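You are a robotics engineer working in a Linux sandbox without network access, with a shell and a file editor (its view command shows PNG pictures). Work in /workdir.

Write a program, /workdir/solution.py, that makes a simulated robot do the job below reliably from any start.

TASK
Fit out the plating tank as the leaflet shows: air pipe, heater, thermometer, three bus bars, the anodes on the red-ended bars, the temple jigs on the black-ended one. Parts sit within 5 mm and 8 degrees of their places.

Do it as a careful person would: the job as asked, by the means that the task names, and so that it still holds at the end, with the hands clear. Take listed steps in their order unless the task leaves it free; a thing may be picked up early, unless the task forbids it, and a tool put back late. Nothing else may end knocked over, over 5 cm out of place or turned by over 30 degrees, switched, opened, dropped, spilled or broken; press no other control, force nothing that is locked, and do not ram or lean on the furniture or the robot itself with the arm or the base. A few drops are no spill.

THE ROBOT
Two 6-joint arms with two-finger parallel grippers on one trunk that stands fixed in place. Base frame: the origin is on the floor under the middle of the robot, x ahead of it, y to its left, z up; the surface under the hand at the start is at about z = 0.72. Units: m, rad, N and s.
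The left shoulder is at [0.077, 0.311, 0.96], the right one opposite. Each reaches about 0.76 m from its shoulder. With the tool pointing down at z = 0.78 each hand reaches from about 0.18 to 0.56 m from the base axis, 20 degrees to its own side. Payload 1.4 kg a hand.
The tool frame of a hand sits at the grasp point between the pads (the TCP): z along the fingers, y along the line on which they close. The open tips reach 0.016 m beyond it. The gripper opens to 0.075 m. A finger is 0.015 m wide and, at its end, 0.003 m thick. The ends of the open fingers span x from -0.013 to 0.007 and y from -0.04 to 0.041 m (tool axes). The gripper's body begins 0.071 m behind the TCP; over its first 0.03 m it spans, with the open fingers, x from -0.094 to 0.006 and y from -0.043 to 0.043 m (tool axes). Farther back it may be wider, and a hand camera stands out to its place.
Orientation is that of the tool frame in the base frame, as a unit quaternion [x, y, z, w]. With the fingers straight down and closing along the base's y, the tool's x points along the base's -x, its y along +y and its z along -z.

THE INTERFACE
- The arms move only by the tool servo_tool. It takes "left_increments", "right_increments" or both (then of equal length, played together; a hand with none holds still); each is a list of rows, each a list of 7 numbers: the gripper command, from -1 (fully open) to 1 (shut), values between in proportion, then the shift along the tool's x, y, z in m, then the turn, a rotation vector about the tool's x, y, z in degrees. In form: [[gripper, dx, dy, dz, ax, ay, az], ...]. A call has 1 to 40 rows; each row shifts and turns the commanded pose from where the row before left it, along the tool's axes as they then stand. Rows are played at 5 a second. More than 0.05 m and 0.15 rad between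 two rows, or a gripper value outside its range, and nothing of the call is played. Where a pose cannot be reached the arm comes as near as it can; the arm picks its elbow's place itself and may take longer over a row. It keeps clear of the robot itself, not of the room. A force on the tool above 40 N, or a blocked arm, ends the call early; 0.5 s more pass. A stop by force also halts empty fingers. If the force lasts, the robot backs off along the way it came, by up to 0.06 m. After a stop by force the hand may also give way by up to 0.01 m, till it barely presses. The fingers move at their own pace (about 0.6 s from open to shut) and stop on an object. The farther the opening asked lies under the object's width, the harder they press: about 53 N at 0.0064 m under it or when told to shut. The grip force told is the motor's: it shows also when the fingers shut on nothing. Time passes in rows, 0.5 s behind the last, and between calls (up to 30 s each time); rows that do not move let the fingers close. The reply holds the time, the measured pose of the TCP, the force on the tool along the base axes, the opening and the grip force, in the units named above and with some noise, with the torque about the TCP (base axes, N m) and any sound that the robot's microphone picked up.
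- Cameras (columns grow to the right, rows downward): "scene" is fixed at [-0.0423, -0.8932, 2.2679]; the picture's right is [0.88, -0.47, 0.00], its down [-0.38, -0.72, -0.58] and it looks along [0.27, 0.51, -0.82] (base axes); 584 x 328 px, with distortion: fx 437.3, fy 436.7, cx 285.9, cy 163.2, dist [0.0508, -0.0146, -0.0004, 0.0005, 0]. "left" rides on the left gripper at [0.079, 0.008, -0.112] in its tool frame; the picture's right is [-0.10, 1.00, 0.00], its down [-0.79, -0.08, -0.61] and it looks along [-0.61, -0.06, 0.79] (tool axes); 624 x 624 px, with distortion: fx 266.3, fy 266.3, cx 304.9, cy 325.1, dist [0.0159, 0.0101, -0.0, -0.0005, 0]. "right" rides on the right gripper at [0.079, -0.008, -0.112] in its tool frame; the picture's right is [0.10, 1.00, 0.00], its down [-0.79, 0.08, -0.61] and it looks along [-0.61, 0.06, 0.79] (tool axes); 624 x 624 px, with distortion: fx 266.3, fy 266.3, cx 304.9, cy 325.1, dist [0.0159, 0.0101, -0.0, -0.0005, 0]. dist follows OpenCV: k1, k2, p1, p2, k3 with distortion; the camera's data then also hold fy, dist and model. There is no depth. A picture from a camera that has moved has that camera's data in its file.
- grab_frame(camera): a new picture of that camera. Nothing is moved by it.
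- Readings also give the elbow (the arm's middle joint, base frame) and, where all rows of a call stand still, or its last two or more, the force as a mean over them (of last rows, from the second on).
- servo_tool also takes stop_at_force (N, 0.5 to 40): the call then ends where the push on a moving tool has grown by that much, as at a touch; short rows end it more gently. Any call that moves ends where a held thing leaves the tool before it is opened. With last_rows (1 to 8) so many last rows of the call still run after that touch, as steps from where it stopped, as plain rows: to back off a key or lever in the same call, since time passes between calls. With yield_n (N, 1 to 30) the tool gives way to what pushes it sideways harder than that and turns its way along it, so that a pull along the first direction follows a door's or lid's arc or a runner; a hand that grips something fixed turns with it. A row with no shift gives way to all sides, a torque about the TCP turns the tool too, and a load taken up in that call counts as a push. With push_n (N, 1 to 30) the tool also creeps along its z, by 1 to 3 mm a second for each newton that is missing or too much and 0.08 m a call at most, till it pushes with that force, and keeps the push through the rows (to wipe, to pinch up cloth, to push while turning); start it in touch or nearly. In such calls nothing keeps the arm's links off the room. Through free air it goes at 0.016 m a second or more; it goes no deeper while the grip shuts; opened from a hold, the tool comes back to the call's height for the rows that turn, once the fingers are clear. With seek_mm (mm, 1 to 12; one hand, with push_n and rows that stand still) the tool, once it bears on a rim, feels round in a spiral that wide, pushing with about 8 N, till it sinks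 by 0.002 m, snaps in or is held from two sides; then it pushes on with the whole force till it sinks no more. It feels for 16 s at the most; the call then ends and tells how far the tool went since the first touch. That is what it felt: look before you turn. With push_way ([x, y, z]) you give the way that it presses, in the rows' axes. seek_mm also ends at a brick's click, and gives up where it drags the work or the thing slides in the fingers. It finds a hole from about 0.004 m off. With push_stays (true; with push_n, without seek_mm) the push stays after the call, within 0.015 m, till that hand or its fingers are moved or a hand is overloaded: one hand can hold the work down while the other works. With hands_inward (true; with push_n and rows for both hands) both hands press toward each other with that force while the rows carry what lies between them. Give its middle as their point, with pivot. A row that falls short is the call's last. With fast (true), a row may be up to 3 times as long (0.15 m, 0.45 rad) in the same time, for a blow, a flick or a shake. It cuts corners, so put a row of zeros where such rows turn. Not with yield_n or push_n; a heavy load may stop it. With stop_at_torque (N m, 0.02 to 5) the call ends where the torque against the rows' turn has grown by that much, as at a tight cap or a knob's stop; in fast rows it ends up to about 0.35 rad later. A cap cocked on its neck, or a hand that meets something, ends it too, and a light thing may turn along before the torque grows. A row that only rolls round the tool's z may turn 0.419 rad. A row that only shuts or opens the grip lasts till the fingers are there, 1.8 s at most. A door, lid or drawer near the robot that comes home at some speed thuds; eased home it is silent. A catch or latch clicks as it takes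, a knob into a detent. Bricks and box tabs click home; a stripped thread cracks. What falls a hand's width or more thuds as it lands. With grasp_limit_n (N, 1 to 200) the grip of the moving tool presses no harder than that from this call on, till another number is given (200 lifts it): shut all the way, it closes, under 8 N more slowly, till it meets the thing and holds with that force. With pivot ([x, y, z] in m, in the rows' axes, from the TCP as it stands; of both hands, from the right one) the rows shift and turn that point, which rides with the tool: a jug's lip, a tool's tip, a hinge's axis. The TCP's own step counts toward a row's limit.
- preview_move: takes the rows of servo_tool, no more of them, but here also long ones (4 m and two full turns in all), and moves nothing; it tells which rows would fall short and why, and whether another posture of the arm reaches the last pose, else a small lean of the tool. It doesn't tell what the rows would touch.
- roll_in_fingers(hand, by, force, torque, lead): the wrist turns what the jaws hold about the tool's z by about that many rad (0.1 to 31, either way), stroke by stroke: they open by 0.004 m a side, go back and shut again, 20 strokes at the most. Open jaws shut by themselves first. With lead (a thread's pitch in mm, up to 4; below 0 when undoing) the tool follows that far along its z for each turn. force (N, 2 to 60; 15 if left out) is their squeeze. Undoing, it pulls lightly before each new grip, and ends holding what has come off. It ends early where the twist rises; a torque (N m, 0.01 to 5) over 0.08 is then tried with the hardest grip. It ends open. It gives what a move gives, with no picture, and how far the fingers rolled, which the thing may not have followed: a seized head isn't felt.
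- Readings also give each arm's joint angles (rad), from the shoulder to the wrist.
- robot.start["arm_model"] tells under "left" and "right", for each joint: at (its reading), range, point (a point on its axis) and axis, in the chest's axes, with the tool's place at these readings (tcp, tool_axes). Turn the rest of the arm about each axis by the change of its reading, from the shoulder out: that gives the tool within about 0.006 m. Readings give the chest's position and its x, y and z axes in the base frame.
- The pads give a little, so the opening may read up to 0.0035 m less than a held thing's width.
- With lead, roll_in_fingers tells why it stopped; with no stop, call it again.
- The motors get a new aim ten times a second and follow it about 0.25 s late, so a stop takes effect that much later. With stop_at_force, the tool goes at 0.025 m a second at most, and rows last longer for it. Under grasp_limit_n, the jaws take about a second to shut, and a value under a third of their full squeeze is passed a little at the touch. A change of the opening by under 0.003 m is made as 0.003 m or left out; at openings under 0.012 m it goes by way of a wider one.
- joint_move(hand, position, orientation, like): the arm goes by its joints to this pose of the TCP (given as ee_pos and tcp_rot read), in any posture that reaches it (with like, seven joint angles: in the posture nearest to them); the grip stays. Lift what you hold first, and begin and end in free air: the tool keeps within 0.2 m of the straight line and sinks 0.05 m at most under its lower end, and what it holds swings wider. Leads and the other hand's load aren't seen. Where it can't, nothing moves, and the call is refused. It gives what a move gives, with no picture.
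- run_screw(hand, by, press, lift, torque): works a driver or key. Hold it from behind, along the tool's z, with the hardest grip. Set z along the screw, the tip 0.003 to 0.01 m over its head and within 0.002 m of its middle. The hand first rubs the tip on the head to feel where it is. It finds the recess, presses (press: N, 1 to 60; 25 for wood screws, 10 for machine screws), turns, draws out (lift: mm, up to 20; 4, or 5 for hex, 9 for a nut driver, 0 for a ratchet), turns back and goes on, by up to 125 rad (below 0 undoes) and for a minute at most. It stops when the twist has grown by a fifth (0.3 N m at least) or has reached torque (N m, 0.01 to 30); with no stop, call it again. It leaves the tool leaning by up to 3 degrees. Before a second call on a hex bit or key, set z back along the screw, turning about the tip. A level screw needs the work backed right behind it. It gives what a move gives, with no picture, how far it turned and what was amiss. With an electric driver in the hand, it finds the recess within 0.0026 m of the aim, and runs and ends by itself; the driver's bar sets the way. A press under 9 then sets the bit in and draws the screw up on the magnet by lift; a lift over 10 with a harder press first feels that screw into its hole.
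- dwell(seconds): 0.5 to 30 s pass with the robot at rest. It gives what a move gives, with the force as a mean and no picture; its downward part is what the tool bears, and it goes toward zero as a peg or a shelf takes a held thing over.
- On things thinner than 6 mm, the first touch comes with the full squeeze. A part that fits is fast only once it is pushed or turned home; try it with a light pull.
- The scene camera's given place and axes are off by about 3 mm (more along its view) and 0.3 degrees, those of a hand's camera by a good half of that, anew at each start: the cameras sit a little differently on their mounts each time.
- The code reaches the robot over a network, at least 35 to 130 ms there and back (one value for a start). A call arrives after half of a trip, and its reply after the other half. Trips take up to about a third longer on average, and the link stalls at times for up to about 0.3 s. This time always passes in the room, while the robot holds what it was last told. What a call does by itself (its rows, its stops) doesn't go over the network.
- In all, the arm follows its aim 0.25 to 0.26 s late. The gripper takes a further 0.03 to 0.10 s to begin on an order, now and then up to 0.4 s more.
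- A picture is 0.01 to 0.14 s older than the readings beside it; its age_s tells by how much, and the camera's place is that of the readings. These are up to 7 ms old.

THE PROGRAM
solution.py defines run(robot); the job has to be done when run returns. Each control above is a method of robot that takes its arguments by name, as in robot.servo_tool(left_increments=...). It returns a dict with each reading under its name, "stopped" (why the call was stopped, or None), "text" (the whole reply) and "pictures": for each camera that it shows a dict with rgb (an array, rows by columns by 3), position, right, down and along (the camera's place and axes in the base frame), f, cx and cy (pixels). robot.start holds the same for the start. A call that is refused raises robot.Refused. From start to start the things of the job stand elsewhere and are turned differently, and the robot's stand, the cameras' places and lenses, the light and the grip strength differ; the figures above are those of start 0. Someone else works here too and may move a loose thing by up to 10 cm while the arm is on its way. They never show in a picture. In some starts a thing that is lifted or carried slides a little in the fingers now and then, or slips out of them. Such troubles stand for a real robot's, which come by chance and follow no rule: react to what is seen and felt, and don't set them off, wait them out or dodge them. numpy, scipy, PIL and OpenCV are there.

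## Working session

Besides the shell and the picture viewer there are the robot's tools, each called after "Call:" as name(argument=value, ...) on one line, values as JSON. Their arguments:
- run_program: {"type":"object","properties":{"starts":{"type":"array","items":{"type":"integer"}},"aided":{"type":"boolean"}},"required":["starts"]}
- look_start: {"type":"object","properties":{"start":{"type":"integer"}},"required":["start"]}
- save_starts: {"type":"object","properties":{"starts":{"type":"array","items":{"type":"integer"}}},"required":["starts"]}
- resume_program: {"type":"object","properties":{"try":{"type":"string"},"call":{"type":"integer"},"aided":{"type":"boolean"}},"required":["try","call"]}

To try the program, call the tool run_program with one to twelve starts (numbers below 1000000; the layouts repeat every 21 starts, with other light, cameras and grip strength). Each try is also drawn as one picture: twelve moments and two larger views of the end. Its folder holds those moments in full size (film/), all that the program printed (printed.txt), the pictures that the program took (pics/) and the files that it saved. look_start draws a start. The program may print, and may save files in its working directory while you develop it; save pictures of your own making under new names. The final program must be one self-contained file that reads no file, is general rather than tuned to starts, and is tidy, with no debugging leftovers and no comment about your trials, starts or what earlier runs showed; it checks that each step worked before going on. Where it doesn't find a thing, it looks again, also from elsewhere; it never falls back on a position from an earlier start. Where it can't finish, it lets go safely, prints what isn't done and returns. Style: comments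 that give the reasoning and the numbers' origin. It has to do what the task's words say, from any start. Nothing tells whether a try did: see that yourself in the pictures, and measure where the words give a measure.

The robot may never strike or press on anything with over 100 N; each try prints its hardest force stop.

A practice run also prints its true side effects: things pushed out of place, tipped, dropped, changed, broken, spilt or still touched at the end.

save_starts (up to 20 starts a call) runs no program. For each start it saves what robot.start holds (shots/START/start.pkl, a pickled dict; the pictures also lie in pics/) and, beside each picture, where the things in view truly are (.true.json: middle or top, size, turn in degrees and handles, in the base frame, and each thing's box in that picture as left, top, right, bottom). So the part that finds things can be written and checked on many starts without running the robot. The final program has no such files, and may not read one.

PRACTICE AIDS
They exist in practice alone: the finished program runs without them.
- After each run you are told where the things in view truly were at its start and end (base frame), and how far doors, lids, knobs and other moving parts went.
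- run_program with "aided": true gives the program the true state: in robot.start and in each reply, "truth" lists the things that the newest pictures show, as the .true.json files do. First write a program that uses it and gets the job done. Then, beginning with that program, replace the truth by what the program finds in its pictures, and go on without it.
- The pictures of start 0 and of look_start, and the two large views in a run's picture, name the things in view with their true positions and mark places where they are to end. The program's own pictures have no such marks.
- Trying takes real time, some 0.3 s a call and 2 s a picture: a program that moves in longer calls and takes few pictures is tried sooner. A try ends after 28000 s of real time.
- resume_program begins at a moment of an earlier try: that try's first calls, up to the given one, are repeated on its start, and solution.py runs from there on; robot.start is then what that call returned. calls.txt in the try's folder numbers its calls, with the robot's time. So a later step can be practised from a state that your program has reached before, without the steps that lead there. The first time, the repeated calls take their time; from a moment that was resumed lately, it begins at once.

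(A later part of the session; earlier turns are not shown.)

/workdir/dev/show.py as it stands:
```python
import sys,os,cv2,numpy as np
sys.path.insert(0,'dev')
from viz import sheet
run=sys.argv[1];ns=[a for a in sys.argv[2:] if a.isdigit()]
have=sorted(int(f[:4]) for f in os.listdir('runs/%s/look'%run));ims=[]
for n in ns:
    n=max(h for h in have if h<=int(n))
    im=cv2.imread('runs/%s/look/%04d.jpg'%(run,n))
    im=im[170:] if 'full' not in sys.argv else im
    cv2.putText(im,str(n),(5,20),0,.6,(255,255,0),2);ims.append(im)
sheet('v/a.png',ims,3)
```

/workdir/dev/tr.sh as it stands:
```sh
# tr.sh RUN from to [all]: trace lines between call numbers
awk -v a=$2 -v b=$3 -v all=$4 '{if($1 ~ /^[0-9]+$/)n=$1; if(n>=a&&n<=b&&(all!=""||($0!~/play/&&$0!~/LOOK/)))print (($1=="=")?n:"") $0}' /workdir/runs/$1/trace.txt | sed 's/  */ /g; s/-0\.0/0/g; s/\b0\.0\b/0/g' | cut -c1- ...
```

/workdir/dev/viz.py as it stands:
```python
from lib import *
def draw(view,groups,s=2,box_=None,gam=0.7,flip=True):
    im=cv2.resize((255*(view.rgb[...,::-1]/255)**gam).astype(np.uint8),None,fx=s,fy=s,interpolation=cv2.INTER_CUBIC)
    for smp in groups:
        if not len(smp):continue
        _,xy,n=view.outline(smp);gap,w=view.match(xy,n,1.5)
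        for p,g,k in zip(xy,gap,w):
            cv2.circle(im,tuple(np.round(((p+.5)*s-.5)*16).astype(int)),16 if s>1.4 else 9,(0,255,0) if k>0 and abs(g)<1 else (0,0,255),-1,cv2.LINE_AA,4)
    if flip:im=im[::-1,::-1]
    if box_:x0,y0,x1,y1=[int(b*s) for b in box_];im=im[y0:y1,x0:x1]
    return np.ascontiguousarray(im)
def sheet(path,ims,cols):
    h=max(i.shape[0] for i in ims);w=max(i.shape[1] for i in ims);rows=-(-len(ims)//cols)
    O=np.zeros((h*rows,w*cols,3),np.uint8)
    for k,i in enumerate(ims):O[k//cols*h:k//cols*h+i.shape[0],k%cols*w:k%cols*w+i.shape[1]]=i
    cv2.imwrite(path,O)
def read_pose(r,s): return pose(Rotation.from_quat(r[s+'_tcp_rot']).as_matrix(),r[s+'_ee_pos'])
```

Call:
run_program(starts=[42,45,52,57,97,60], aided=true)

```text
start 42: the program ran to its end; ended at 1647 s after 1113 calls; force stops 0; side effects: none; picture: runs/032_start42/film.png
truly, at the start (base frame, m): plating tank middle [0.54, -0.045, 0.779], turned -92.0 degrees; air pipe middle [0.418, -0.337, 0.797], turned -85.0 degrees; rod heater middle [0.391, 0.276, 0.799], turned -73.0 degrees; stem thermometer middle [0.406, 0.228, 0.795], turned -73.0 degrees; red-ended bus bar middle [0.362, -0.046, 0.74], turned -88.0 degrees; black-ended bus bar middle [0.332, -0.047, 0.74], turned -88.0 degrees; red-ended bus bar middle [0.392, -0.045, 0.74], turned -88.0 degrees; nickel anode middle [0.501, 0.244, 0.805], turned -89.0 degrees; nickel anode middle [0.502, 0.17, 0.805], turned -89.0 degrees; nickel anode middle [0.571, 0.245, 0.805], turned -89.0 degrees; nickel anode middle [0.572, 0.171, 0.805], turned -89.0 degrees; temple jig middle [0.54, -0.376, 0.805], turned -62.0 degrees; temple jig middle [0.602, -0.343, 0.805], turned -62.0 degrees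; heater holder middle [0.399, 0.252, 0.772], turned -73.0 degrees; bar rest middle [0.362, -0.046, 0.729], turned -88.0 degrees; anode stand middle [0.536, 0.208, 0.78], turned -89.0 degrees
truly, at the end (base frame, m): plating tank middle [0.54, -0.045, 0.779], turned -92.0 degrees; air pipe middle [0.54, -0.029, 0.805], turned -93.0 degrees; rod heater middle [0.571, 0.064, 0.813], turned -92.0 degrees; stem thermometer middle [0.563, -0.157, 0.809], turned -92.0 degrees; red-ended bus bar middle [0.492, -0.043, 0.838], turned -92.0 degrees; black-ended bus bar middle [0.541, -0.044, 0.838], turned -92.0 degrees; red-ended bus bar middle [0.598, -0.049, 0.842], turned -97.0 degrees; nickel anode middle [0.501, 0.244, 0.805], turned -89.0 degrees; nickel anode middle [0.502, 0.17, 0.805], turned -89.0 degrees; nickel anode middle [0.571, 0.245, 0.805], turned -89.0 degrees; nickel anode middle [0.572, 0.171, 0.805], turned -89.0 degrees; temple jig middle [0.54, -0.376, 0.805], turned -62.0 degrees; temple jig middle [0.602, -0.343, 0.805], turned -62.0 degrees; heater holder middle [0.399, 0.252, 0.772], turned -73.0 degrees; jig stand middle [0.571, -0.359, 0.78], turned -62.0 degrees; anode stand middle [0.536, 0.208, 0.78], turned -89.0 degrees
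Not done: far red bar, far right anode, far left anode, near right anode, near left anode, right jig, left jig.
worst 363.0 mm; moved plati 0/0, heate 0/0, anode 0/0; calls 1113

start 45: the program ran to its end; ended at 1791 s after 1205 calls; force stops 0; side effects: none; picture: runs/032_start45/film.png
truly, at the start (base frame, m): plating tank middle [0.543, -0.065, 0.779], turned -96.0 degrees; air pipe middle [0.363, -0.406, 0.797], turned -94.0 degrees; rod heater middle [0.397, 0.26, 0.799], turned -78.0 degrees; stem thermometer middle [0.408, 0.211, 0.795], turned -78.0 degrees; red-ended bus bar middle [0.383, -0.074, 0.74], turned -90.0 degrees; black-ended bus bar middle [0.353, -0.074, 0.74], turned -90.0 degrees; red-ended bus bar middle [0.413, -0.074, 0.74], turned -90.0 degrees; nickel anode middle [0.553, 0.256, 0.805], turned -126.0 degrees; nickel anode middle [0.509, 0.196, 0.805], turned -126.0 degrees; nickel anode middle [0.61, 0.215, 0.805], turned -126.0 degrees; nickel anode middle [0.566, 0.155, 0.805], turned -126.0 degrees; temple jig middle [0.485, -0.297, 0.805], turned -94.0 degrees; temple jig middle [0.555, -0.302, 0.805], turned -94.0 degrees; bar rest middle [0.383, -0.074, 0.729], turned -90.0 degrees; heater holder middle [0.402, 0.235, 0.772], turned -78.0 degrees; jig stand middle [0.521, -0.3, 0.78], turned -94.0 degrees
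truly, at the end (base frame, m): plating tank middle [0.543, -0.065, 0.779], turned -96.0 degrees; air pipe middle [0.544, -0.048, 0.805], turned -96.0 degrees; rod heater middle [0.58, 0.042, 0.813], turned -95.0 degrees; stem thermometer middle [0.558, -0.177, 0.809], turned -96.0 degrees; red-ended bus bar middle [0.496, -0.058, 0.838], turned -96.0 degrees; black-ended bus bar middle [0.544, -0.063, 0.838], turned -96.0 degrees; red-ended bus bar middle [0.605, -0.068, 0.843], turned 90.0 degrees; nickel anode middle [0.509, 0.197, 0.805], turned -126.0 degrees; nickel anode middle [0.61, 0.215, 0.805], turned -126.0 degrees; nickel anode middle [0.566, 0.155, 0.805], turned -126.0 degrees; temple jig middle [0.478, -0.317, 0.805], turned -95.0 degrees; temple jig middle [0.548, -0.323, 0.805], turned -95.0 degrees; jig stand middle [0.513, -0.32, 0.78], turned -95.0 degrees; anode stand middle [0.559, 0.206, 0.78], turned -126.0 degrees
Not done: far red bar, far right anode, far left anode, near right anode, near left anode, right jig, left jig.
worst 317.8 mm; moved plati 0/0, heate 0/0, jig s 22/-1; calls 1205

start 52: the program ran to its end; ended at 1670 s after 1115 calls; force stops 0; side effects: none; picture: runs/032_start52/film.png
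truly, at the start (base frame, m): plating tank middle [0.567, -0.101, 0.779], turned -95.0 degrees; air pipe middle [0.387, -0.423, 0.797], turned -92.0 degrees; rod heater middle [0.407, 0.191, 0.799], turned -86.0 degrees; stem thermometer middle [0.41, 0.142, 0.795], turned -86.0 degrees; red-ended bus bar middle [0.363, -0.074, 0.74], turned -92.0 degrees; black-ended bus bar middle [0.333, -0.073, 0.74], turned -92.0 degrees; red-ended bus bar middle [0.393, -0.075, 0.74], turned -92.0 degrees; nickel anode middle [0.494, 0.223, 0.805], turned -88.0 degrees; nickel anode middle [0.497, 0.149, 0.805], turned -88.0 degrees; nickel anode middle [0.564, 0.226, 0.805], turned -88.0 degrees; nickel anode middle [0.567, 0.152, 0.805], turned -88.0 degrees; temple jig middle [0.532, -0.386, 0.805], turned -72.0 degrees; temple jig middle [0.598, -0.365, 0.805], turned -72.0 degrees; bar rest middle [0.363, -0.074, 0.729], turned -92.0 degrees; heater holder middle [0.408, 0.166, 0.772], turned -86.0 degrees; jig stand middle [0.565, -0.376, 0.78], turned -72.0 degrees
truly, at the end (base frame, m): plating tank middle [0.567, -0.101, 0.779], turned -95.0 degrees; air pipe middle [0.566, -0.084, 0.805], turned -95.0 degrees; rod heater middle [0.601, 0.007, 0.813], turned -103.0 degrees; stem thermometer middle [0.582, -0.214, 0.809], turned -96.0 degrees; red-ended bus bar middle [0.518, -0.096, 0.838], turned -95.0 degrees; black-ended bus bar middle [0.567, -0.101, 0.838], turned -95.0 degrees; red-ended bus bar middle [0.63, -0.106, 0.841], turned -90.0 degrees; nickel anode middle [0.497, 0.149, 0.805], turned -88.0 degrees; nickel anode middle [0.564, 0.226, 0.805], turned -88.0 degrees; nickel anode middle [0.567, 0.152, 0.805], turned -88.0 degrees; temple jig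 middle [0.532, -0.386, 0.805], turned -72.0 degrees; temple jig middle [0.598, -0.365, 0.805], turned -72.0 degrees; heater holder middle [0.408, 0.166, 0.772], turned -86.0 degrees; jig stand middle [0.565, -0.376, 0.78], turned -72.0 degrees; anode stand middle [0.53, 0.187, 0.78], turned -88.0 degrees
Not done: far red bar, far right anode, far left anode, near right anode, near left anode, right jig, left jig.
worst 324.9 mm; moved plati 0/0, heate 0/0, jig s 0/0; calls 1115

start 57: the program ran to its end; ended at 2328 s after 1343 calls; force stops 0; side effects: none; picture: runs/032_start57/film.png
truly, at the start (base frame, m): plating tank middle [0.551, -0.09, 0.779], turned -99.0 degrees; air pipe middle [0.382, -0.385, 0.797], turned -82.0 degrees; rod heater middle [0.429, 0.209, 0.799], turned -93.0 degrees; stem thermometer middle [0.426, 0.159, 0.795], turned -93.0 degrees; red-ended bus bar middle [0.378, -0.064, 0.74], turned -93.0 degrees; black-ended bus bar middle [0.348, -0.062, 0.74], turned -93.0 degrees; red-ended bus bar middle [0.408, -0.066, 0.74], turned -93.0 degrees; nickel anode middle [0.529, 0.211, 0.805], turned -69.0 degrees; nickel anode middle [0.555, 0.141, 0.805], turned -69.0 degrees; nickel anode middle [0.595, 0.235, 0.805], turned -69.0 degrees; nickel anode middle [0.621, 0.166, 0.805], turned -69.0 degrees; temple jig middle [0.491, -0.346, 0.805], turned -82.0 degrees; temple jig middle [0.561, -0.337, 0.805], turned -82.0 degrees; bar rest middle [0.378, -0.064, 0.729], turned -93.0 degrees; jig stand middle [0.526, -0.341, 0.78], turned -82.0 degrees; heater holder middle [0.427, 0.184, 0.772], turned -93.0 degrees
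truly, at the end (base frame, m): plating tank middle [0.552, -0.09, 0.779], turned -99.0 degrees; air pipe middle [0.553, -0.074, 0.805], turned -100.0 degrees; rod heater middle [0.595, 0.015, 0.813], turned -99.0 degrees; stem thermometer middle [0.558, -0.203, 0.809], turned -107.0 degrees; red-ended bus bar middle [0.374, -0.061, 0.74], turned -95.0 degrees; black-ended bus bar middle [0.552, -0.089, 0.838], turned -100.0 degrees; red-ended bus bar middle [0.61, -0.098, 0.842], turned 86.0 degrees; nickel anode middle [0.529, 0.211, 0.805], turned -69.0 degrees; nickel anode middle [0.555, 0.141, 0.805], turned -69.0 degrees; nickel anode middle [0.595, 0.235, 0.805], turned -69.0 degrees; nickel anode middle [0.621, 0.166, 0.805], turned -69.0 degrees; temple jig middle [0.491, -0.346, 0.805], turned -82.0 degrees; temple jig middle [0.561, -0.337, 0.805], turned -82.0 degrees; jig stand middle [0.526, -0.341, 0.78], turned -82.0 degrees; heater holder middle [0.427, 0.184, 0.772], turned -93.0 degrees
Not done: far red bar, near red bar, far right anode, far left anode, near right anode, near left anode, right jig, left jig.
worst 306.3 mm; moved plati 1/0, jig s 0/0, heate 0/0; calls 1343

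start 97: the program ran to its end; ended at 1644 s after 1063 calls; force stops 0; side effects: none; picture: runs/032_start97/film.png
truly, at the start (base frame, m): plating tank middle [0.539, -0.075, 0.779], turned -93.0 degrees; air pipe middle [0.385, -0.382, 0.797], turned -82.0 degrees; rod heater middle [0.349, 0.229, 0.799], turned -87.0 degrees; stem thermometer middle [0.352, 0.179, 0.795], turned -87.0 degrees; red-ended bus bar middle [0.373, -0.037, 0.74], turned -95.0 degrees; black-ended bus bar middle [0.343, -0.034, 0.74], turned -95.0 degrees; red-ended bus bar middle [0.403, -0.039, 0.74], turned -95.0 degrees; nickel anode middle [0.502, 0.25, 0.805], turned -69.0 degrees; nickel anode middle [0.529, 0.181, 0.805], turned -69.0 degrees; nickel anode middle [0.567, 0.276, 0.805], turned -69.0 degrees; nickel anode middle [0.594, 0.207, 0.805], turned -69.0 degrees; temple jig middle [0.504, -0.309, 0.805], turned -88.0 degrees; temple jig middle [0.574, -0.308, 0.805], turned -88.0 degrees; heater holder middle [0.351, 0.204, 0.772], turned -87.0 degrees; bar rest middle [0.373, -0.037, 0.729], turned -95.0 degrees; anode stand middle [0.548, 0.228, 0.78], turned -69.0 degrees
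truly, at the end (base frame, m): plating tank middle [0.539, -0.075, 0.779], turned -93.0 degrees; air pipe middle [0.539, -0.059, 0.805], turned -93.0 degrees; rod heater middle [0.571, 0.033, 0.813], turned -92.0 degrees; stem thermometer middle [0.561, -0.188, 0.809], turned -98.0 degrees; red-ended bus bar middle [0.491, -0.072, 0.838], turned -93.0 degrees; black-ended bus bar middle [0.539, -0.075, 0.838], turned -93.0 degrees; red-ended bus bar middle [0.587, -0.078, 0.838], turned -93.0 degrees; nickel anode middle [0.502, 0.25, 0.805], turned -69.0 degrees; nickel anode middle [0.529, 0.181, 0.805], turned -69.0 degrees; nickel anode middle [0.567, 0.276, 0.805], turned -69.0 degrees; nickel anode middle [0.594, 0.207, 0.805], turned -69.0 degrees; temple jig middle [0.496, -0.326, 0.805], turned -88.0 degrees; temple jig middle [0.566, -0.324, 0.805], turned -88.0 degrees; heater holder middle [0.349, 0.204, 0.772], turned -85.0 degrees; jig stand middle [0.531, -0.325, 0.78], turned -88.0 degrees; anode stand middle [0.548, 0.228, 0.78], turned -69.0 degrees
Not done: near red bar, far right anode, far left anode, near right anode, near left anode, right jig, left jig.
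worst 329.0 mm; moved plati 0/0, heate 2/2, anode 0/0; calls 1063

start 60: the program ran to its end; ended at 1771 s after 1162 calls; force stops 0; side effects: none; picture: runs/032_start60/film.png
truly, at the start (base frame, m): plating tank middle [0.572, -0.093, 0.779], turned -88.0 degrees; air pipe middle [0.397, -0.337, 0.797], turned -82.0 degrees; rod heater middle [0.37, 0.254, 0.799], turned -59.0 degrees; stem thermometer middle [0.395, 0.211, 0.795], turned -59.0 degrees; red-ended bus bar middle [0.4, -0.044, 0.74], turned -94.0 degrees; black-ended bus bar middle [0.37, -0.042, 0.74], turned -94.0 degrees; red-ended bus bar middle [0.43, -0.046, 0.74], turned -94.0 degrees; nickel anode middle [0.553, 0.274, 0.805], turned -115.0 degrees; nickel anode middle [0.521, 0.207, 0.805], turned -115.0 degrees; nickel anode middle [0.616, 0.245, 0.805], turned -115.0 degrees; nickel anode middle [0.585, 0.178, 0.805], turned -115.0 degrees; temple jig middle [0.498, -0.366, 0.805], turned -101.0 degrees; temple jig middle [0.566, -0.379, 0.805], turned -101.0 degrees; bar rest middle [0.4, -0.044, 0.729], turned -94.0 degrees; heater holder middle [0.383, 0.233, 0.772], turned -59.0 degrees; jig stand middle [0.532, -0.373, 0.78], turned -101.0 degrees
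truly, at the end (base frame, m): plating tank middle [0.572, -0.093, 0.779], turned -88.0 degrees; air pipe middle [0.571, -0.077, 0.805], turned -88.0 degrees; rod heater middle [0.595, 0.018, 0.813], turned -88.0 degrees; stem thermometer middle [0.602, -0.203, 0.809], turned -89.0 degrees; red-ended bus bar middle [0.524, -0.094, 0.838], turned -88.0 degrees; black-ended bus bar middle [0.573, -0.093, 0.838], turned -88.0 degrees; red-ended bus bar middle [0.62, -0.092, 0.838], turned -88.0 degrees; nickel anode middle [0.616, 0.245, 0.805], turned -115.0 degrees; nickel anode middle [0.585, 0.178, 0.805], turned -115.0 degrees; temple jig middle [0.498, -0.366, 0.805], turned -101.0 degrees; temple jig middle [0.566, -0.379, 0.805], turned -101.0 degrees; jig stand middle [0.532, -0.373, 0.78], turned -101.0 degrees; anode stand middle [0.569, 0.226, 0.78], turned -115.0 degrees
Not done: far right anode, far left anode, near right anode, near left anode, right jig, left jig.
worst 340.7 mm; moved plati 0/0, heate 1/0, jig s 0/0; calls 1162
```

```bash
cd /workdir; for s in 42 45 52; do echo == $s; grep -E "SAY|FOUND|FELL|GONE|PICK bus|PUT bus" runs/032_start$s/trace.txt | cut -c1-170 | head -32; done
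```

```text
== 42
277 PICK bus bar right az 180 tilt 31 lean 16 w 5.8 skew 0
308 PUT bus bar tank u 0 v 48 lean 16
309 SAY Trying again: the right arm was stopped on its way.
343 FOUND bus bar [1.4 2.8 -0.9][-71.1 -0.1 0.0]
344 FELL bus bar n308 row 0/39 from[2 -5 43] -> [1 5 -0] yaw 0 tilt 63 z 0.740 found err [1 0 1] tilt 71
344 PICK bus bar right az 106 tilt 71 lean -10 w 16.5 skew 0
394 PUT bus bar tank u 0 v 48 lean -10
395 SAY Trying again: the right arm was stopped on its way.
395 PUT bus bar tank u 0 v 48 lean -8
441 PICK bus bar right az 109 tilt 52 lean 0 w 15.5 skew 0
455 SAY Trying again: something is in the fingers' way.
460 PICK bus bar right az 109 tilt 52 lean 0 w 15.5 skew 0
474 SAY Trying again: something is in the fingers' way.
479 PICK bus bar right az 109 tilt 52 lean 0 w 15.5 skew 0
494 SAY Trying again: something is in the fingers' way.
499 PICK bus bar right az 109 tilt 52 lean 0 w 15.5 skew 0
513 SAY Trying again: something is in the fingers' way.
518 PICK bus bar right az 109 tilt 52 lean 0 w 15.5 skew 0
532 SAY Trying again: something is in the fingers' way.
537 PICK bus bar right az 109 tilt 52 lean 0 w 15.5 skew 0
550 SAY Trying again: something is in the fingers' way.
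555 PICK bus bar right az 109 tilt 52 lean 0 w 15.5 skew 0
570 SAY Trying again: something is in the fingers' way.
575 PICK bus bar right az 109 tilt 52 lean 0 w 15.5 skew 0
589 SAY Trying again: something is in the fingers' way.
594 PICK bus bar right az 109 tilt 52 lean 0 w 15.5 skew 0
609 SAY Trying again: something is in the fingers' way.
614 GONE far red bar: the bus bar would not go into its place
614 PICK bus bar right az 180 tilt 31 lean 6 w 5.8 skew 0
647 PUT bus bar tank u 0 v 0 lean 6
648 SAY Trying again: the right arm was stopped on its way.
680 FOUND bus bar [1.5 -0.1 0.2][0.1 0.5 -179.5]
== 45
305 PICK bus bar right az 180 tilt 25 lean 20 w 5.8 skew 6
334 SAY Trying again: the bus bar has fallen out of the hand.
370 FOUND bus bar [1.7 -1.0 3.2][-1.0 -1.8 -1.2]
370 PICK bus bar right az 180 tilt 22 lean 22 w 5.8 skew 12
403 PUT bus bar tank u 0 v 48 lean 22
404 SAY Trying again: the right arm was stopped on its way.
436 FOUND bus bar [4.9 1.1 0.9][0.5 -137.0 116.3]
437 FELL bus bar n403 row 1/40 from[1 -18 41] -> [4 2 1] yaw 0 tilt 90 z 0.741 found err [0 1 -0] tilt 99
437 PICK bus bar right az 90 tilt 90 lean -24 w 15.4 skew 0
482 PUT bus bar tank u 0 v 48 lean -24
483 SAY Trying again: the right arm was stopped on its way.
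483 PUT bus bar tank u 0 v 48 lean -26
534 SAY Trying again: the bus bar is held up on its way in.
534 PUT bus bar tank u 0 v 48 lean -26
582 SAY Trying again: the bus bar is held up on its way in.
582 PUT bus bar tank u 0 v 48 lean -26
632 PICK bus bar right az 109 tilt 52 lean 0 w 15.5 skew 0
648 SAY Trying again: something is in the fingers' way.
653 PICK bus bar right az 109 tilt 52 lean 0 w 15.5 skew 0
668 SAY Trying again: something is in the fingers' way.
673 PICK bus bar right az 109 tilt 52 lean 0 w 15.5 skew 0
689 SAY Trying again: something is in the fingers' way.
694 PICK bus bar right az 109 tilt 52 lean 0 w 15.5 skew 0
708 SAY Trying again: something is in the fingers' way.
713 PICK bus bar right az 109 tilt 52 lean 0 w 15.5 skew 0
728 SAY Trying again: something is in the fingers' way.
733 PICK bus bar right az 109 tilt 52 lean 0 w 15.5 skew 0
748 SAY Trying again: something is in the fingers' way.
753 GONE far red bar: the bus bar would not go into its place
753 PICK bus bar right az 180 tilt 31 lean 6 w 5.8 skew 0
781 PUT bus bar tank u 0 v 0 lean 6
782 SAY Trying again: the right arm was stopped on its way.
== 52
276 PICK bus bar right az 180 tilt 28 lean 20 w 5.8 skew 0
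308 PUT bus bar tank u 0 v 48 lean 20
309 SAY Trying again: the right arm was stopped on its way.
343 FOUND bus bar [2.8 3.0 -0.7][-69.1 0.2 0.3]
344 FELL bus bar n308 row 0/39 from[2 -6 44] -> [2 5 -0] yaw 0 tilt 61 z 0.740 found err [1 0 0] tilt 69
344 PICK bus bar right az 107 tilt 61 lean 0 w 16.2 skew 0
395 SAY Trying again: the bus bar cannot be made out in the hand.
396 PUT bus bar tank u 0 v 48 lean 0
397 SAY Trying again: the right arm was stopped on its way.
422 FOUND bus bar [3.9 2.4 -0.2][-0.0 111.5 141.3]
423 FELL bus bar n396 row 0/40 from[2 -0 135] -> [3 4 -0] yaw 0 tilt 66 z 0.740 found err [2 1 -0] tilt 77
423 PICK bus bar right az 107 tilt 61 lean 0 w 16.2 skew 180
473 SAY Trying again: the bus bar cannot be made out in the hand.
475 PUT bus bar tank u 0 v 48 lean 0
528 SAY Trying again: the bus bar is held up on its way in.
528 PUT bus bar tank u 0 v 48 lean -2
538 SAY Trying again: the bus bar has slid in the fingers.
538 PUT bus bar tank u 0 v 48 lean -4
590 SAY Trying again: the bus bar is held up on its way in.
590 PUT bus bar tank u 0 v 48 lean -6
593 SAY Trying again: the bus bar has slid in the fingers.
593 PUT bus bar tank u 0 v 48 lean -14
596 SAY Trying again: the bus bar has slid in the fingers.
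596 PUT bus bar tank u 0 v 48 lean -10
625 SAY Trying again: the bus bar is held up on its way in.
625 PUT bus bar tank u 0 v 48 lean -10
628 SAY Trying again: the bus bar has slid in the fingers.
628 GONE far red bar: the bus bar cannot be set down as it is held
645 PICK bus bar right az 180 tilt 31 lean 8 w 5.8 skew 0
677 PUT bus bar tank u 0 v 0 lean 8
678 SAY Trying again: the right arm was stopped on its way.
710 FOUND bus bar [0.2 -0.6 0.5][-0.6 -0.0 0.2]
```

```bash
cd /workdir; bash dev/tr.sh 032_start42 344 480 | cut -c1-200; echo; bash dev/tr.sh 032_start42 420 441 all | cut -c1-160; bash dev/tr.sh 032_start52 423 600 | cut -c1-200;  python3 dev/show.py 032_start42 394 415 432 438 444 454 full
```

```text
344 FELL bus bar n308 row 0/39 from[2 -5 43] -> [1 5 -0] yaw 0 tilt 63 z 0.740 found err [1 0 1] tilt 71
344 PICK bus bar right az 106 tilt 71 lean -10 w 16.5 skew 0
348 = bus bar 0.71 grip[-0.8 -171.2 61.1][-0.4 -0.1 0.3] true[1.1 0.1 0.3] tilt 63
351 = bus bar 0.85 grip[-0.4 -32.2 12.9][-4.4 0 0.5] true[1.0 0.5 -0.6] tilt 63
361 = bus bar 0.78 grip[0.3 -0.2 -0.5][-0.1 0 -0.2] true[1.1 0.6 -0.7] tilt 63
369 = bus bar 0.78 grip[2.2 0.4 -0.3][-0.3 -0.1 -0.4] true[1.1 0.6 -0.8] tilt 63
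394 = bus bar 0.75 grip[2.1 0.7 -0.4][-0.8 -0.1 -0.2] true[1.1 1.3 -0.9] tilt 64
394 PUT bus bar tank u 0 v 48 lean -10
394 DROP bus bar n394 row 2/40 from[1 -0 123]
395 SAY Trying again: the right arm was stopped on its way.
395 PUT bus bar tank u 0 v 48 lean -8
399 = bus bar 0.71 seat[3.0 -5.7 44.8][-5.7 -0.6 0.1] sd[0.4 0.4 0.3] grip[2.1 0.5 -0.6][-5.4 -0.2 -0.2] true[1.3 1.4 -0.7] tilt 9
406 = bus bar 0.72 seat[-0.9 -2.6 42.6][-8.4 -0.5 0.4] sd[0.4 0.4 0.3] grip[1.9 0.7 -0.8][-6.0 -0.2 -0.1] true[1.1 1.7 -1.5] tilt 13
414 = bus bar 0.73 seat[0.8 0 22.8][-9.0 -0.6 0.4] sd[0.3 0.3 0.2] grip[1.7 0.9 -0.9][-6.2 -0.2 -0.1] true[1.5 1.5 -0.7] tilt 13
419 = bus bar 0.75 seat[-0.5 0.7 15.5][-8.7 -0.4 0.6] sd[0.3 0.3 0.2] grip[1.6 1.0 -1.0][-6.4 -0.1 0] true[1.8 1.3 -1.4] tilt 13
424 = bus bar 0.74 seat[-0.8 1.1 8.7][-9.3 -0.4 0.5] sd[0.3 0.3 0.2] grip[1.7 0.9 -0.9][-6.1 -0.2 -0.1] true[1.3 1.0 -0.6] tilt 14
430 = bus bar 0.76 seat[1.4 0.3 1.6][-8.6 0 -0.2] sd[0.4 0.4 0.3] grip[1.8 1.0 -0.9][-5.7 -0.7 -1.0] true[1.3 1.2 -1.5] tilt 13
437 = bus bar 0.88 seat[1.5 9.6 4.5][0.8 1.7 -4.5] sd[0.6 0.5 0.8] grip[-4.5 0.5 43.9][-12.5 -1.1 3.5] true[1.3 0.9 -0.4] tilt 2
441 PICK bus bar right az 109 tilt 52 lean 0 w 15.5 skew 0
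444 = bus bar 0.89 grip[-3.5 0.3 85.9][0.2 0.2 0.3] true[1.2 0.9 -0.2] tilt 2
447 = bus bar 0.84 grip[-1.6 -0.5 37.4][-0.2 0.1 0.3] true[1.3 0.9 -0.2] tilt 2
455 = bus bar 0.82 grip[-3.3 4.9 30.5][3.0 2.3 -0.1] true[1.3 0.8 -0.2] tilt 2
455 SAY Trying again: something is in the fingers' way.
460 PICK bus bar right az 109 tilt 52 lean 0 w 15.5 skew 0
463 = bus bar 0.88 grip[-2.5 1.8 83.1][-0.1 0.3 0.2] true[1.4 0.8 -0.2] tilt 2
466 = bus bar 0.84 grip[-0.1 0 38.6][-0.4 0.1 0.2] true[1.5 0.7 -0.2] tilt 2
474 = bus bar 0.83 grip[-2.9 4.6 30.9][2.7 2.0 -0.3] true[1.5 0.6 -0.2] tilt 2
474 SAY Trying again: something is in the fingers' way.
479 PICK bus bar right az 109 tilt 52 lean 0 w 15.5 skew 0

 420 r play1 at [582 -51 858] miss [1.3 0.6 1.0] [-0.3 0.8 0.4] trim [2.9 0.4 5.6] F [-6 -4 0] w 16.4 
 421 r play1 at [581 -51 856] miss [0.5 0.6 1.1] [-0.4 0.9 0.5] trim [2.5 0.2 5.3] F [-6 -3 1] w 16.4 
 422 r play1 at [582 -51 854] miss [0.7 0.1 1.3] [-0.4 1.0 0.4] trim [2.3 -0.1 4.8] F [-4 -1 1] w 16.4 
 424 LOOK r tank 0.75 heate 0.95
424 = bus bar 0.74 seat[-0.8 1.1 8.7][-9.3 -0.4 0.5] sd[0.3 0.3 0.2] grip[1.7 0.9 -0.9][-6.1 -0.2 -0.1] true[1.3 1.0 -0.6] tilt 14
 425 r play1 at [581 -54 851] miss [0.3 -1.4 0.9] [-0.2 0.8 0.2] trim [2.2 0.1 4.8] F [-2 -1 2] w 16.4 
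 426 r play1 at [580 -53 847] miss [-0.7 -1.1 -0.6] [-0.6 0.9 -0.1] trim [2.1 0.6 4.5] F [-8 -4 4] w 16.4 
 427 r play1 at [581 -54 847] miss [-0.2 -2.2 1.3] [-0.6 0.7 -0.3] trim [2.5 1.1 4.8] F [-7 -4 6] w 16.4 
 428 r play1 at [581 -53 845] miss [-0.2 -1.4 2.0] [-0.5 0.5 -0.8] trim [2.6 2.1 4.3] F [-15 -8 7] w 16.4 
 430 LOOK r tank 0.73
430 = bus bar 0.76 seat[1.4 0.3 1.6][-8.6 0 -0.2] sd[0.4 0.4 0.3] grip[1.8 1.0 -0.9][-5.7 -0.7 -1.0] true[1.3 1.2 -1.5] tilt 13
 431 r play2 at [585 -51 850] miss [4.0 1.3 7.0] [0.3 -1.0 -0.5] trim [2.6 2.1 4.3] F [-7 -3 4] w 32.4 
 432 r play1 at [585 -50 856] miss [-0.3 1.2 -2.7] [-0.5 0.8 0.1] trim [1.4 1.6 3.1] F [0 1 -8] w 32.4 
 433 r play1 at [587 -50 869] miss [1.5 0.7 0.9] [-0.4 0.4 -0.3] trim [1.6 1.1 4.2] F [0 0 -4] w 32.4 
 434 r play1 at [589 -48 884] miss [4.0 2.4 6.9] [0.4 -1.1 -0.4] trim [1.0 0.8 3.9] F [1 1 -4] w 32.4 
 435 r play1 at [589 -49 895] miss [4.1 2.2 9.0] [0.8 -1.6 -0.4] trim [-0.2 -0.1 2.7] F [6 4 -4] w 32.4 
 437 LOOK r tank 0.61 heate 0.94
437 = bus bar 0.88 seat[1.5 9.6 4.5][0.8 1.7 -4.5] sd[0.6 0.5 0.8] grip[-4.5 0.5 43.9][-12.5 -1.1 3.5] true[1.3 0.9 -0.4] tilt 2
 438 r play1 at [590 -50 908] miss [1.3 0 6.1] [0.7 -1.1 -0.3] trim [-1.4 -0.6 1.5] F [1 0 -5] w 32.4 
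 439 r play1 at [589 -50 914] miss [0.5 0 5.3] [0.6 -1.2 -0.2] trim [-2.0 -0.6 0.3] F [2 0 -4] w 32.4 
 440 r play1 at [590 -50 921] miss [0.7 -0.3 3.6] [0.5 -1.4 -0.6] trim [-2.2 -0.6 -0.9] F [1 0 -4] w 32.4 
 441 r play1 at [590 -50 928] miss [0.9 0.1 3.1] [0.5 -1.3 -0.5] trim [-2.5 -0.5 -2.1] F [1 -0 -4] w 32.4 
441 PICK bus bar right az 109 tilt 52 lean 0 w 15.5 skew 0
423 FELL bus bar n396 row 0/40 from[2 -0 135] -> [3 4 -0] yaw 0 tilt 66 z 0.740 found err [2 1 -0] tilt 77
423 PICK bus bar right az 107 tilt 61 lean 0 w 16.2 skew 180
427 = bus bar 0.75 grip[1.7 176.6 56.1][-0.4 7.1 -179.8] true[1.4 0.5 0.2] tilt 66
430 = bus bar 0.87 grip[0.3 36.3 12.8][-0.5 -6.3 179.8] true[1.4 0.6 -0.3] tilt 66
440 = bus bar 0.87 grip[0.7 0.4 -0.2][0.2 -0.2 -179.6] true[1.4 0.6 -0.3] tilt 66
448 = bus bar 0.83 grip[0 -1.8 1.0][-0.8 0.3 0.2] true[1.3 0.7 -0.3] tilt 65
473 = bus bar 0.07 UNSEEN grip[0 -1.8 1.0][-0.8 0.3 0.2] true[1.8 0.4 -2.1] tilt 7
473 SAY Trying again: the bus bar cannot be made out in the hand.
475 PUT bus bar tank u 0 v 48 lean 0
479 = bus bar 0.53 seat[0.2 -9.6 47.6][-3.6 -2.0 1.0] sd[0.6 0.6 0.4] grip[0.4 -1.7 -3.2][0 1.5 -0.4] true[2.3 -0.5 -4.4] tilt 56
486 = bus bar 0.55 seat[-0.4 -1.7 43.4][-1.8 1.1 -0.1] sd[0.6 0.6 0.5] grip[0.5 -1.5 -4.6][0 -0.1 -0.3] true[2.5 -0.4 -6.2] tilt 58
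493 = bus bar 0.41 seat[0.7 -1.0 23.3][-1.3 -0.7 0.3] sd[0.6 0.6 0.5] grip[0.4 -1.4 -4.7][0 -0.1 -0.3] true[2.9 -0.1 -6.1] tilt 59
498 = bus bar 0.48 seat[-0.1 -0.7 16.0][-1.2 -0.7 0.4] sd[0.5 0.5 0.4] grip[0.3 -1.3 -4.9][-0.1 -0.1 -0.3] true[2.6 -0.9 -6.8] tilt 59
508 = bus bar 0.48 seat[-1.1 0.3 13.1][0.9 0.5 0.5] sd[0.5 0.5 0.4] grip[0.2 -1.1 -5.0][0 -0.1 -0.3] true[3.5 0.2 -6.9] tilt 61
517 = bus bar 0.46 seat[-0.1 -0.1 12.8][4.0 0.6 0.3] sd[0.4 0.5 0.4] grip[0.2 -1.0 -5.0][0 -0.1 -0.4] true[4.0 0.2 -6.5] tilt 64
528 SAY Trying again: the bus bar is held up on its way in.
528 PUT bus bar tank u 0 v 48 lean -2
531 = bus bar 0.46 seat[2.2 -6.7 44.7][-4.5 -0.4 0.2] sd[0.5 0.5 0.4] grip[0.2 -0.9 -5.2][0.1 -0.3 -0.4] true[2.8 -0.2 -6.4] tilt 56
538 = bus bar 0.62 seat[0.3 -1.6 42.8][-4.2 -4.2 -4.2] sd[0.6 0.7 0.5] grip[-0.6 -1.5 -4.7][0.8 2.9 4.1] true[2.6 0.4 -6.6] tilt 57
538 SAY Trying again: the bus bar has slid in the fingers.
538 PUT bus bar tank u 0 v 48 lean -4
541 = bus bar 0.45 seat[0.4 -9.4 43.6][-6.5 -1.1 0.6] sd[0.5 0.5 0.4] grip[-0.6 -1.1 -5.1][0.7 2.7 3.8] true[2.3 0.9 -6.3] tilt 54
548 = bus bar 0.47 seat[-0.7 -2.5 43.7][-5.3 -0.5 0.3] sd[0.5 0.5 0.3] grip[-0.6 -1.1 -5.0][0.9 2.8 3.8] true[2.5 1.3 -6.5] tilt 56
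558 = bus bar 0.41 seat[-0.5 0.6 28.0][-3.7 0.9 -0.1] sd[0.5 0.5 0.4] grip[-0.7 -1.1 -5.0][0.9 2.8 3.8] true[2.4 0.8 -6.7] tilt 57
567 = bus bar 0.47 seat[3.6 0.3 17.8][-2.4 -0.3 -0.3] sd[0.4 0.5 0.3] grip[-0.6 -1.2 -4.9][0.9 2.8 3.7] true[3.0 0.9 -6.6] tilt 59
572 = bus bar 0.54 seat[2.5 1.8 12.3][-1.4 -2.4 -0.6] sd[0.6 0.6 0.4] grip[-0.1 -1.5 -4.7][0.8 4.0 4.3] true[2.4 -0.1 -6.0] tilt 59
577 = bus bar 0.54 seat[2.7 1.5 12.1][1.2 -2.3 -0.8] sd[0.5 0.5 0.3] grip[-0.6 -1.4 -4.9][0.6 4.3 4.7] true[2.7 0.1 -5.8] tilt 62
590 SAY Trying again: the bus bar is held up on its way in.
590 PUT bus bar tank u 0 v 48 lean -6
593 = bus bar 0.66 seat[-3.3 -11.9 47.3][-9.5 -6.1 -7.8] sd[1.4 0.6 0.4] grip[1.4 1.9 -7.0][1.3 9.2 12.9] true[4.6 -2.0 -9.1] tilt 52
593 SAY Trying again: the bus bar has slid in the fingers.
593 PUT bus bar tank u 0 v 48 lean -14
596 = bus bar 0.61 seat[1.4 -5.9 49.6][-16.4 -4.2 -4.1] sd[1.2 0.5 0.3] grip[1.7 0.3 -5.9][1.5 12.3 17.3] true[2.0 -0.9 -7.3] tilt 47
596 SAY Trying again: the bus bar has slid in the fingers.
596 PUT bus bar tank u 0 v 48 lean -10
599 = bus bar 0.57 seat[5.2 -8.9 42.6][-13.2 -2.3 -1.7] sd[1.1 0.4 0.3] grip[2.0 0 -5.7][1.6 12.9 18.2] true[2.3 -1.4 -7.3] tilt 51
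```

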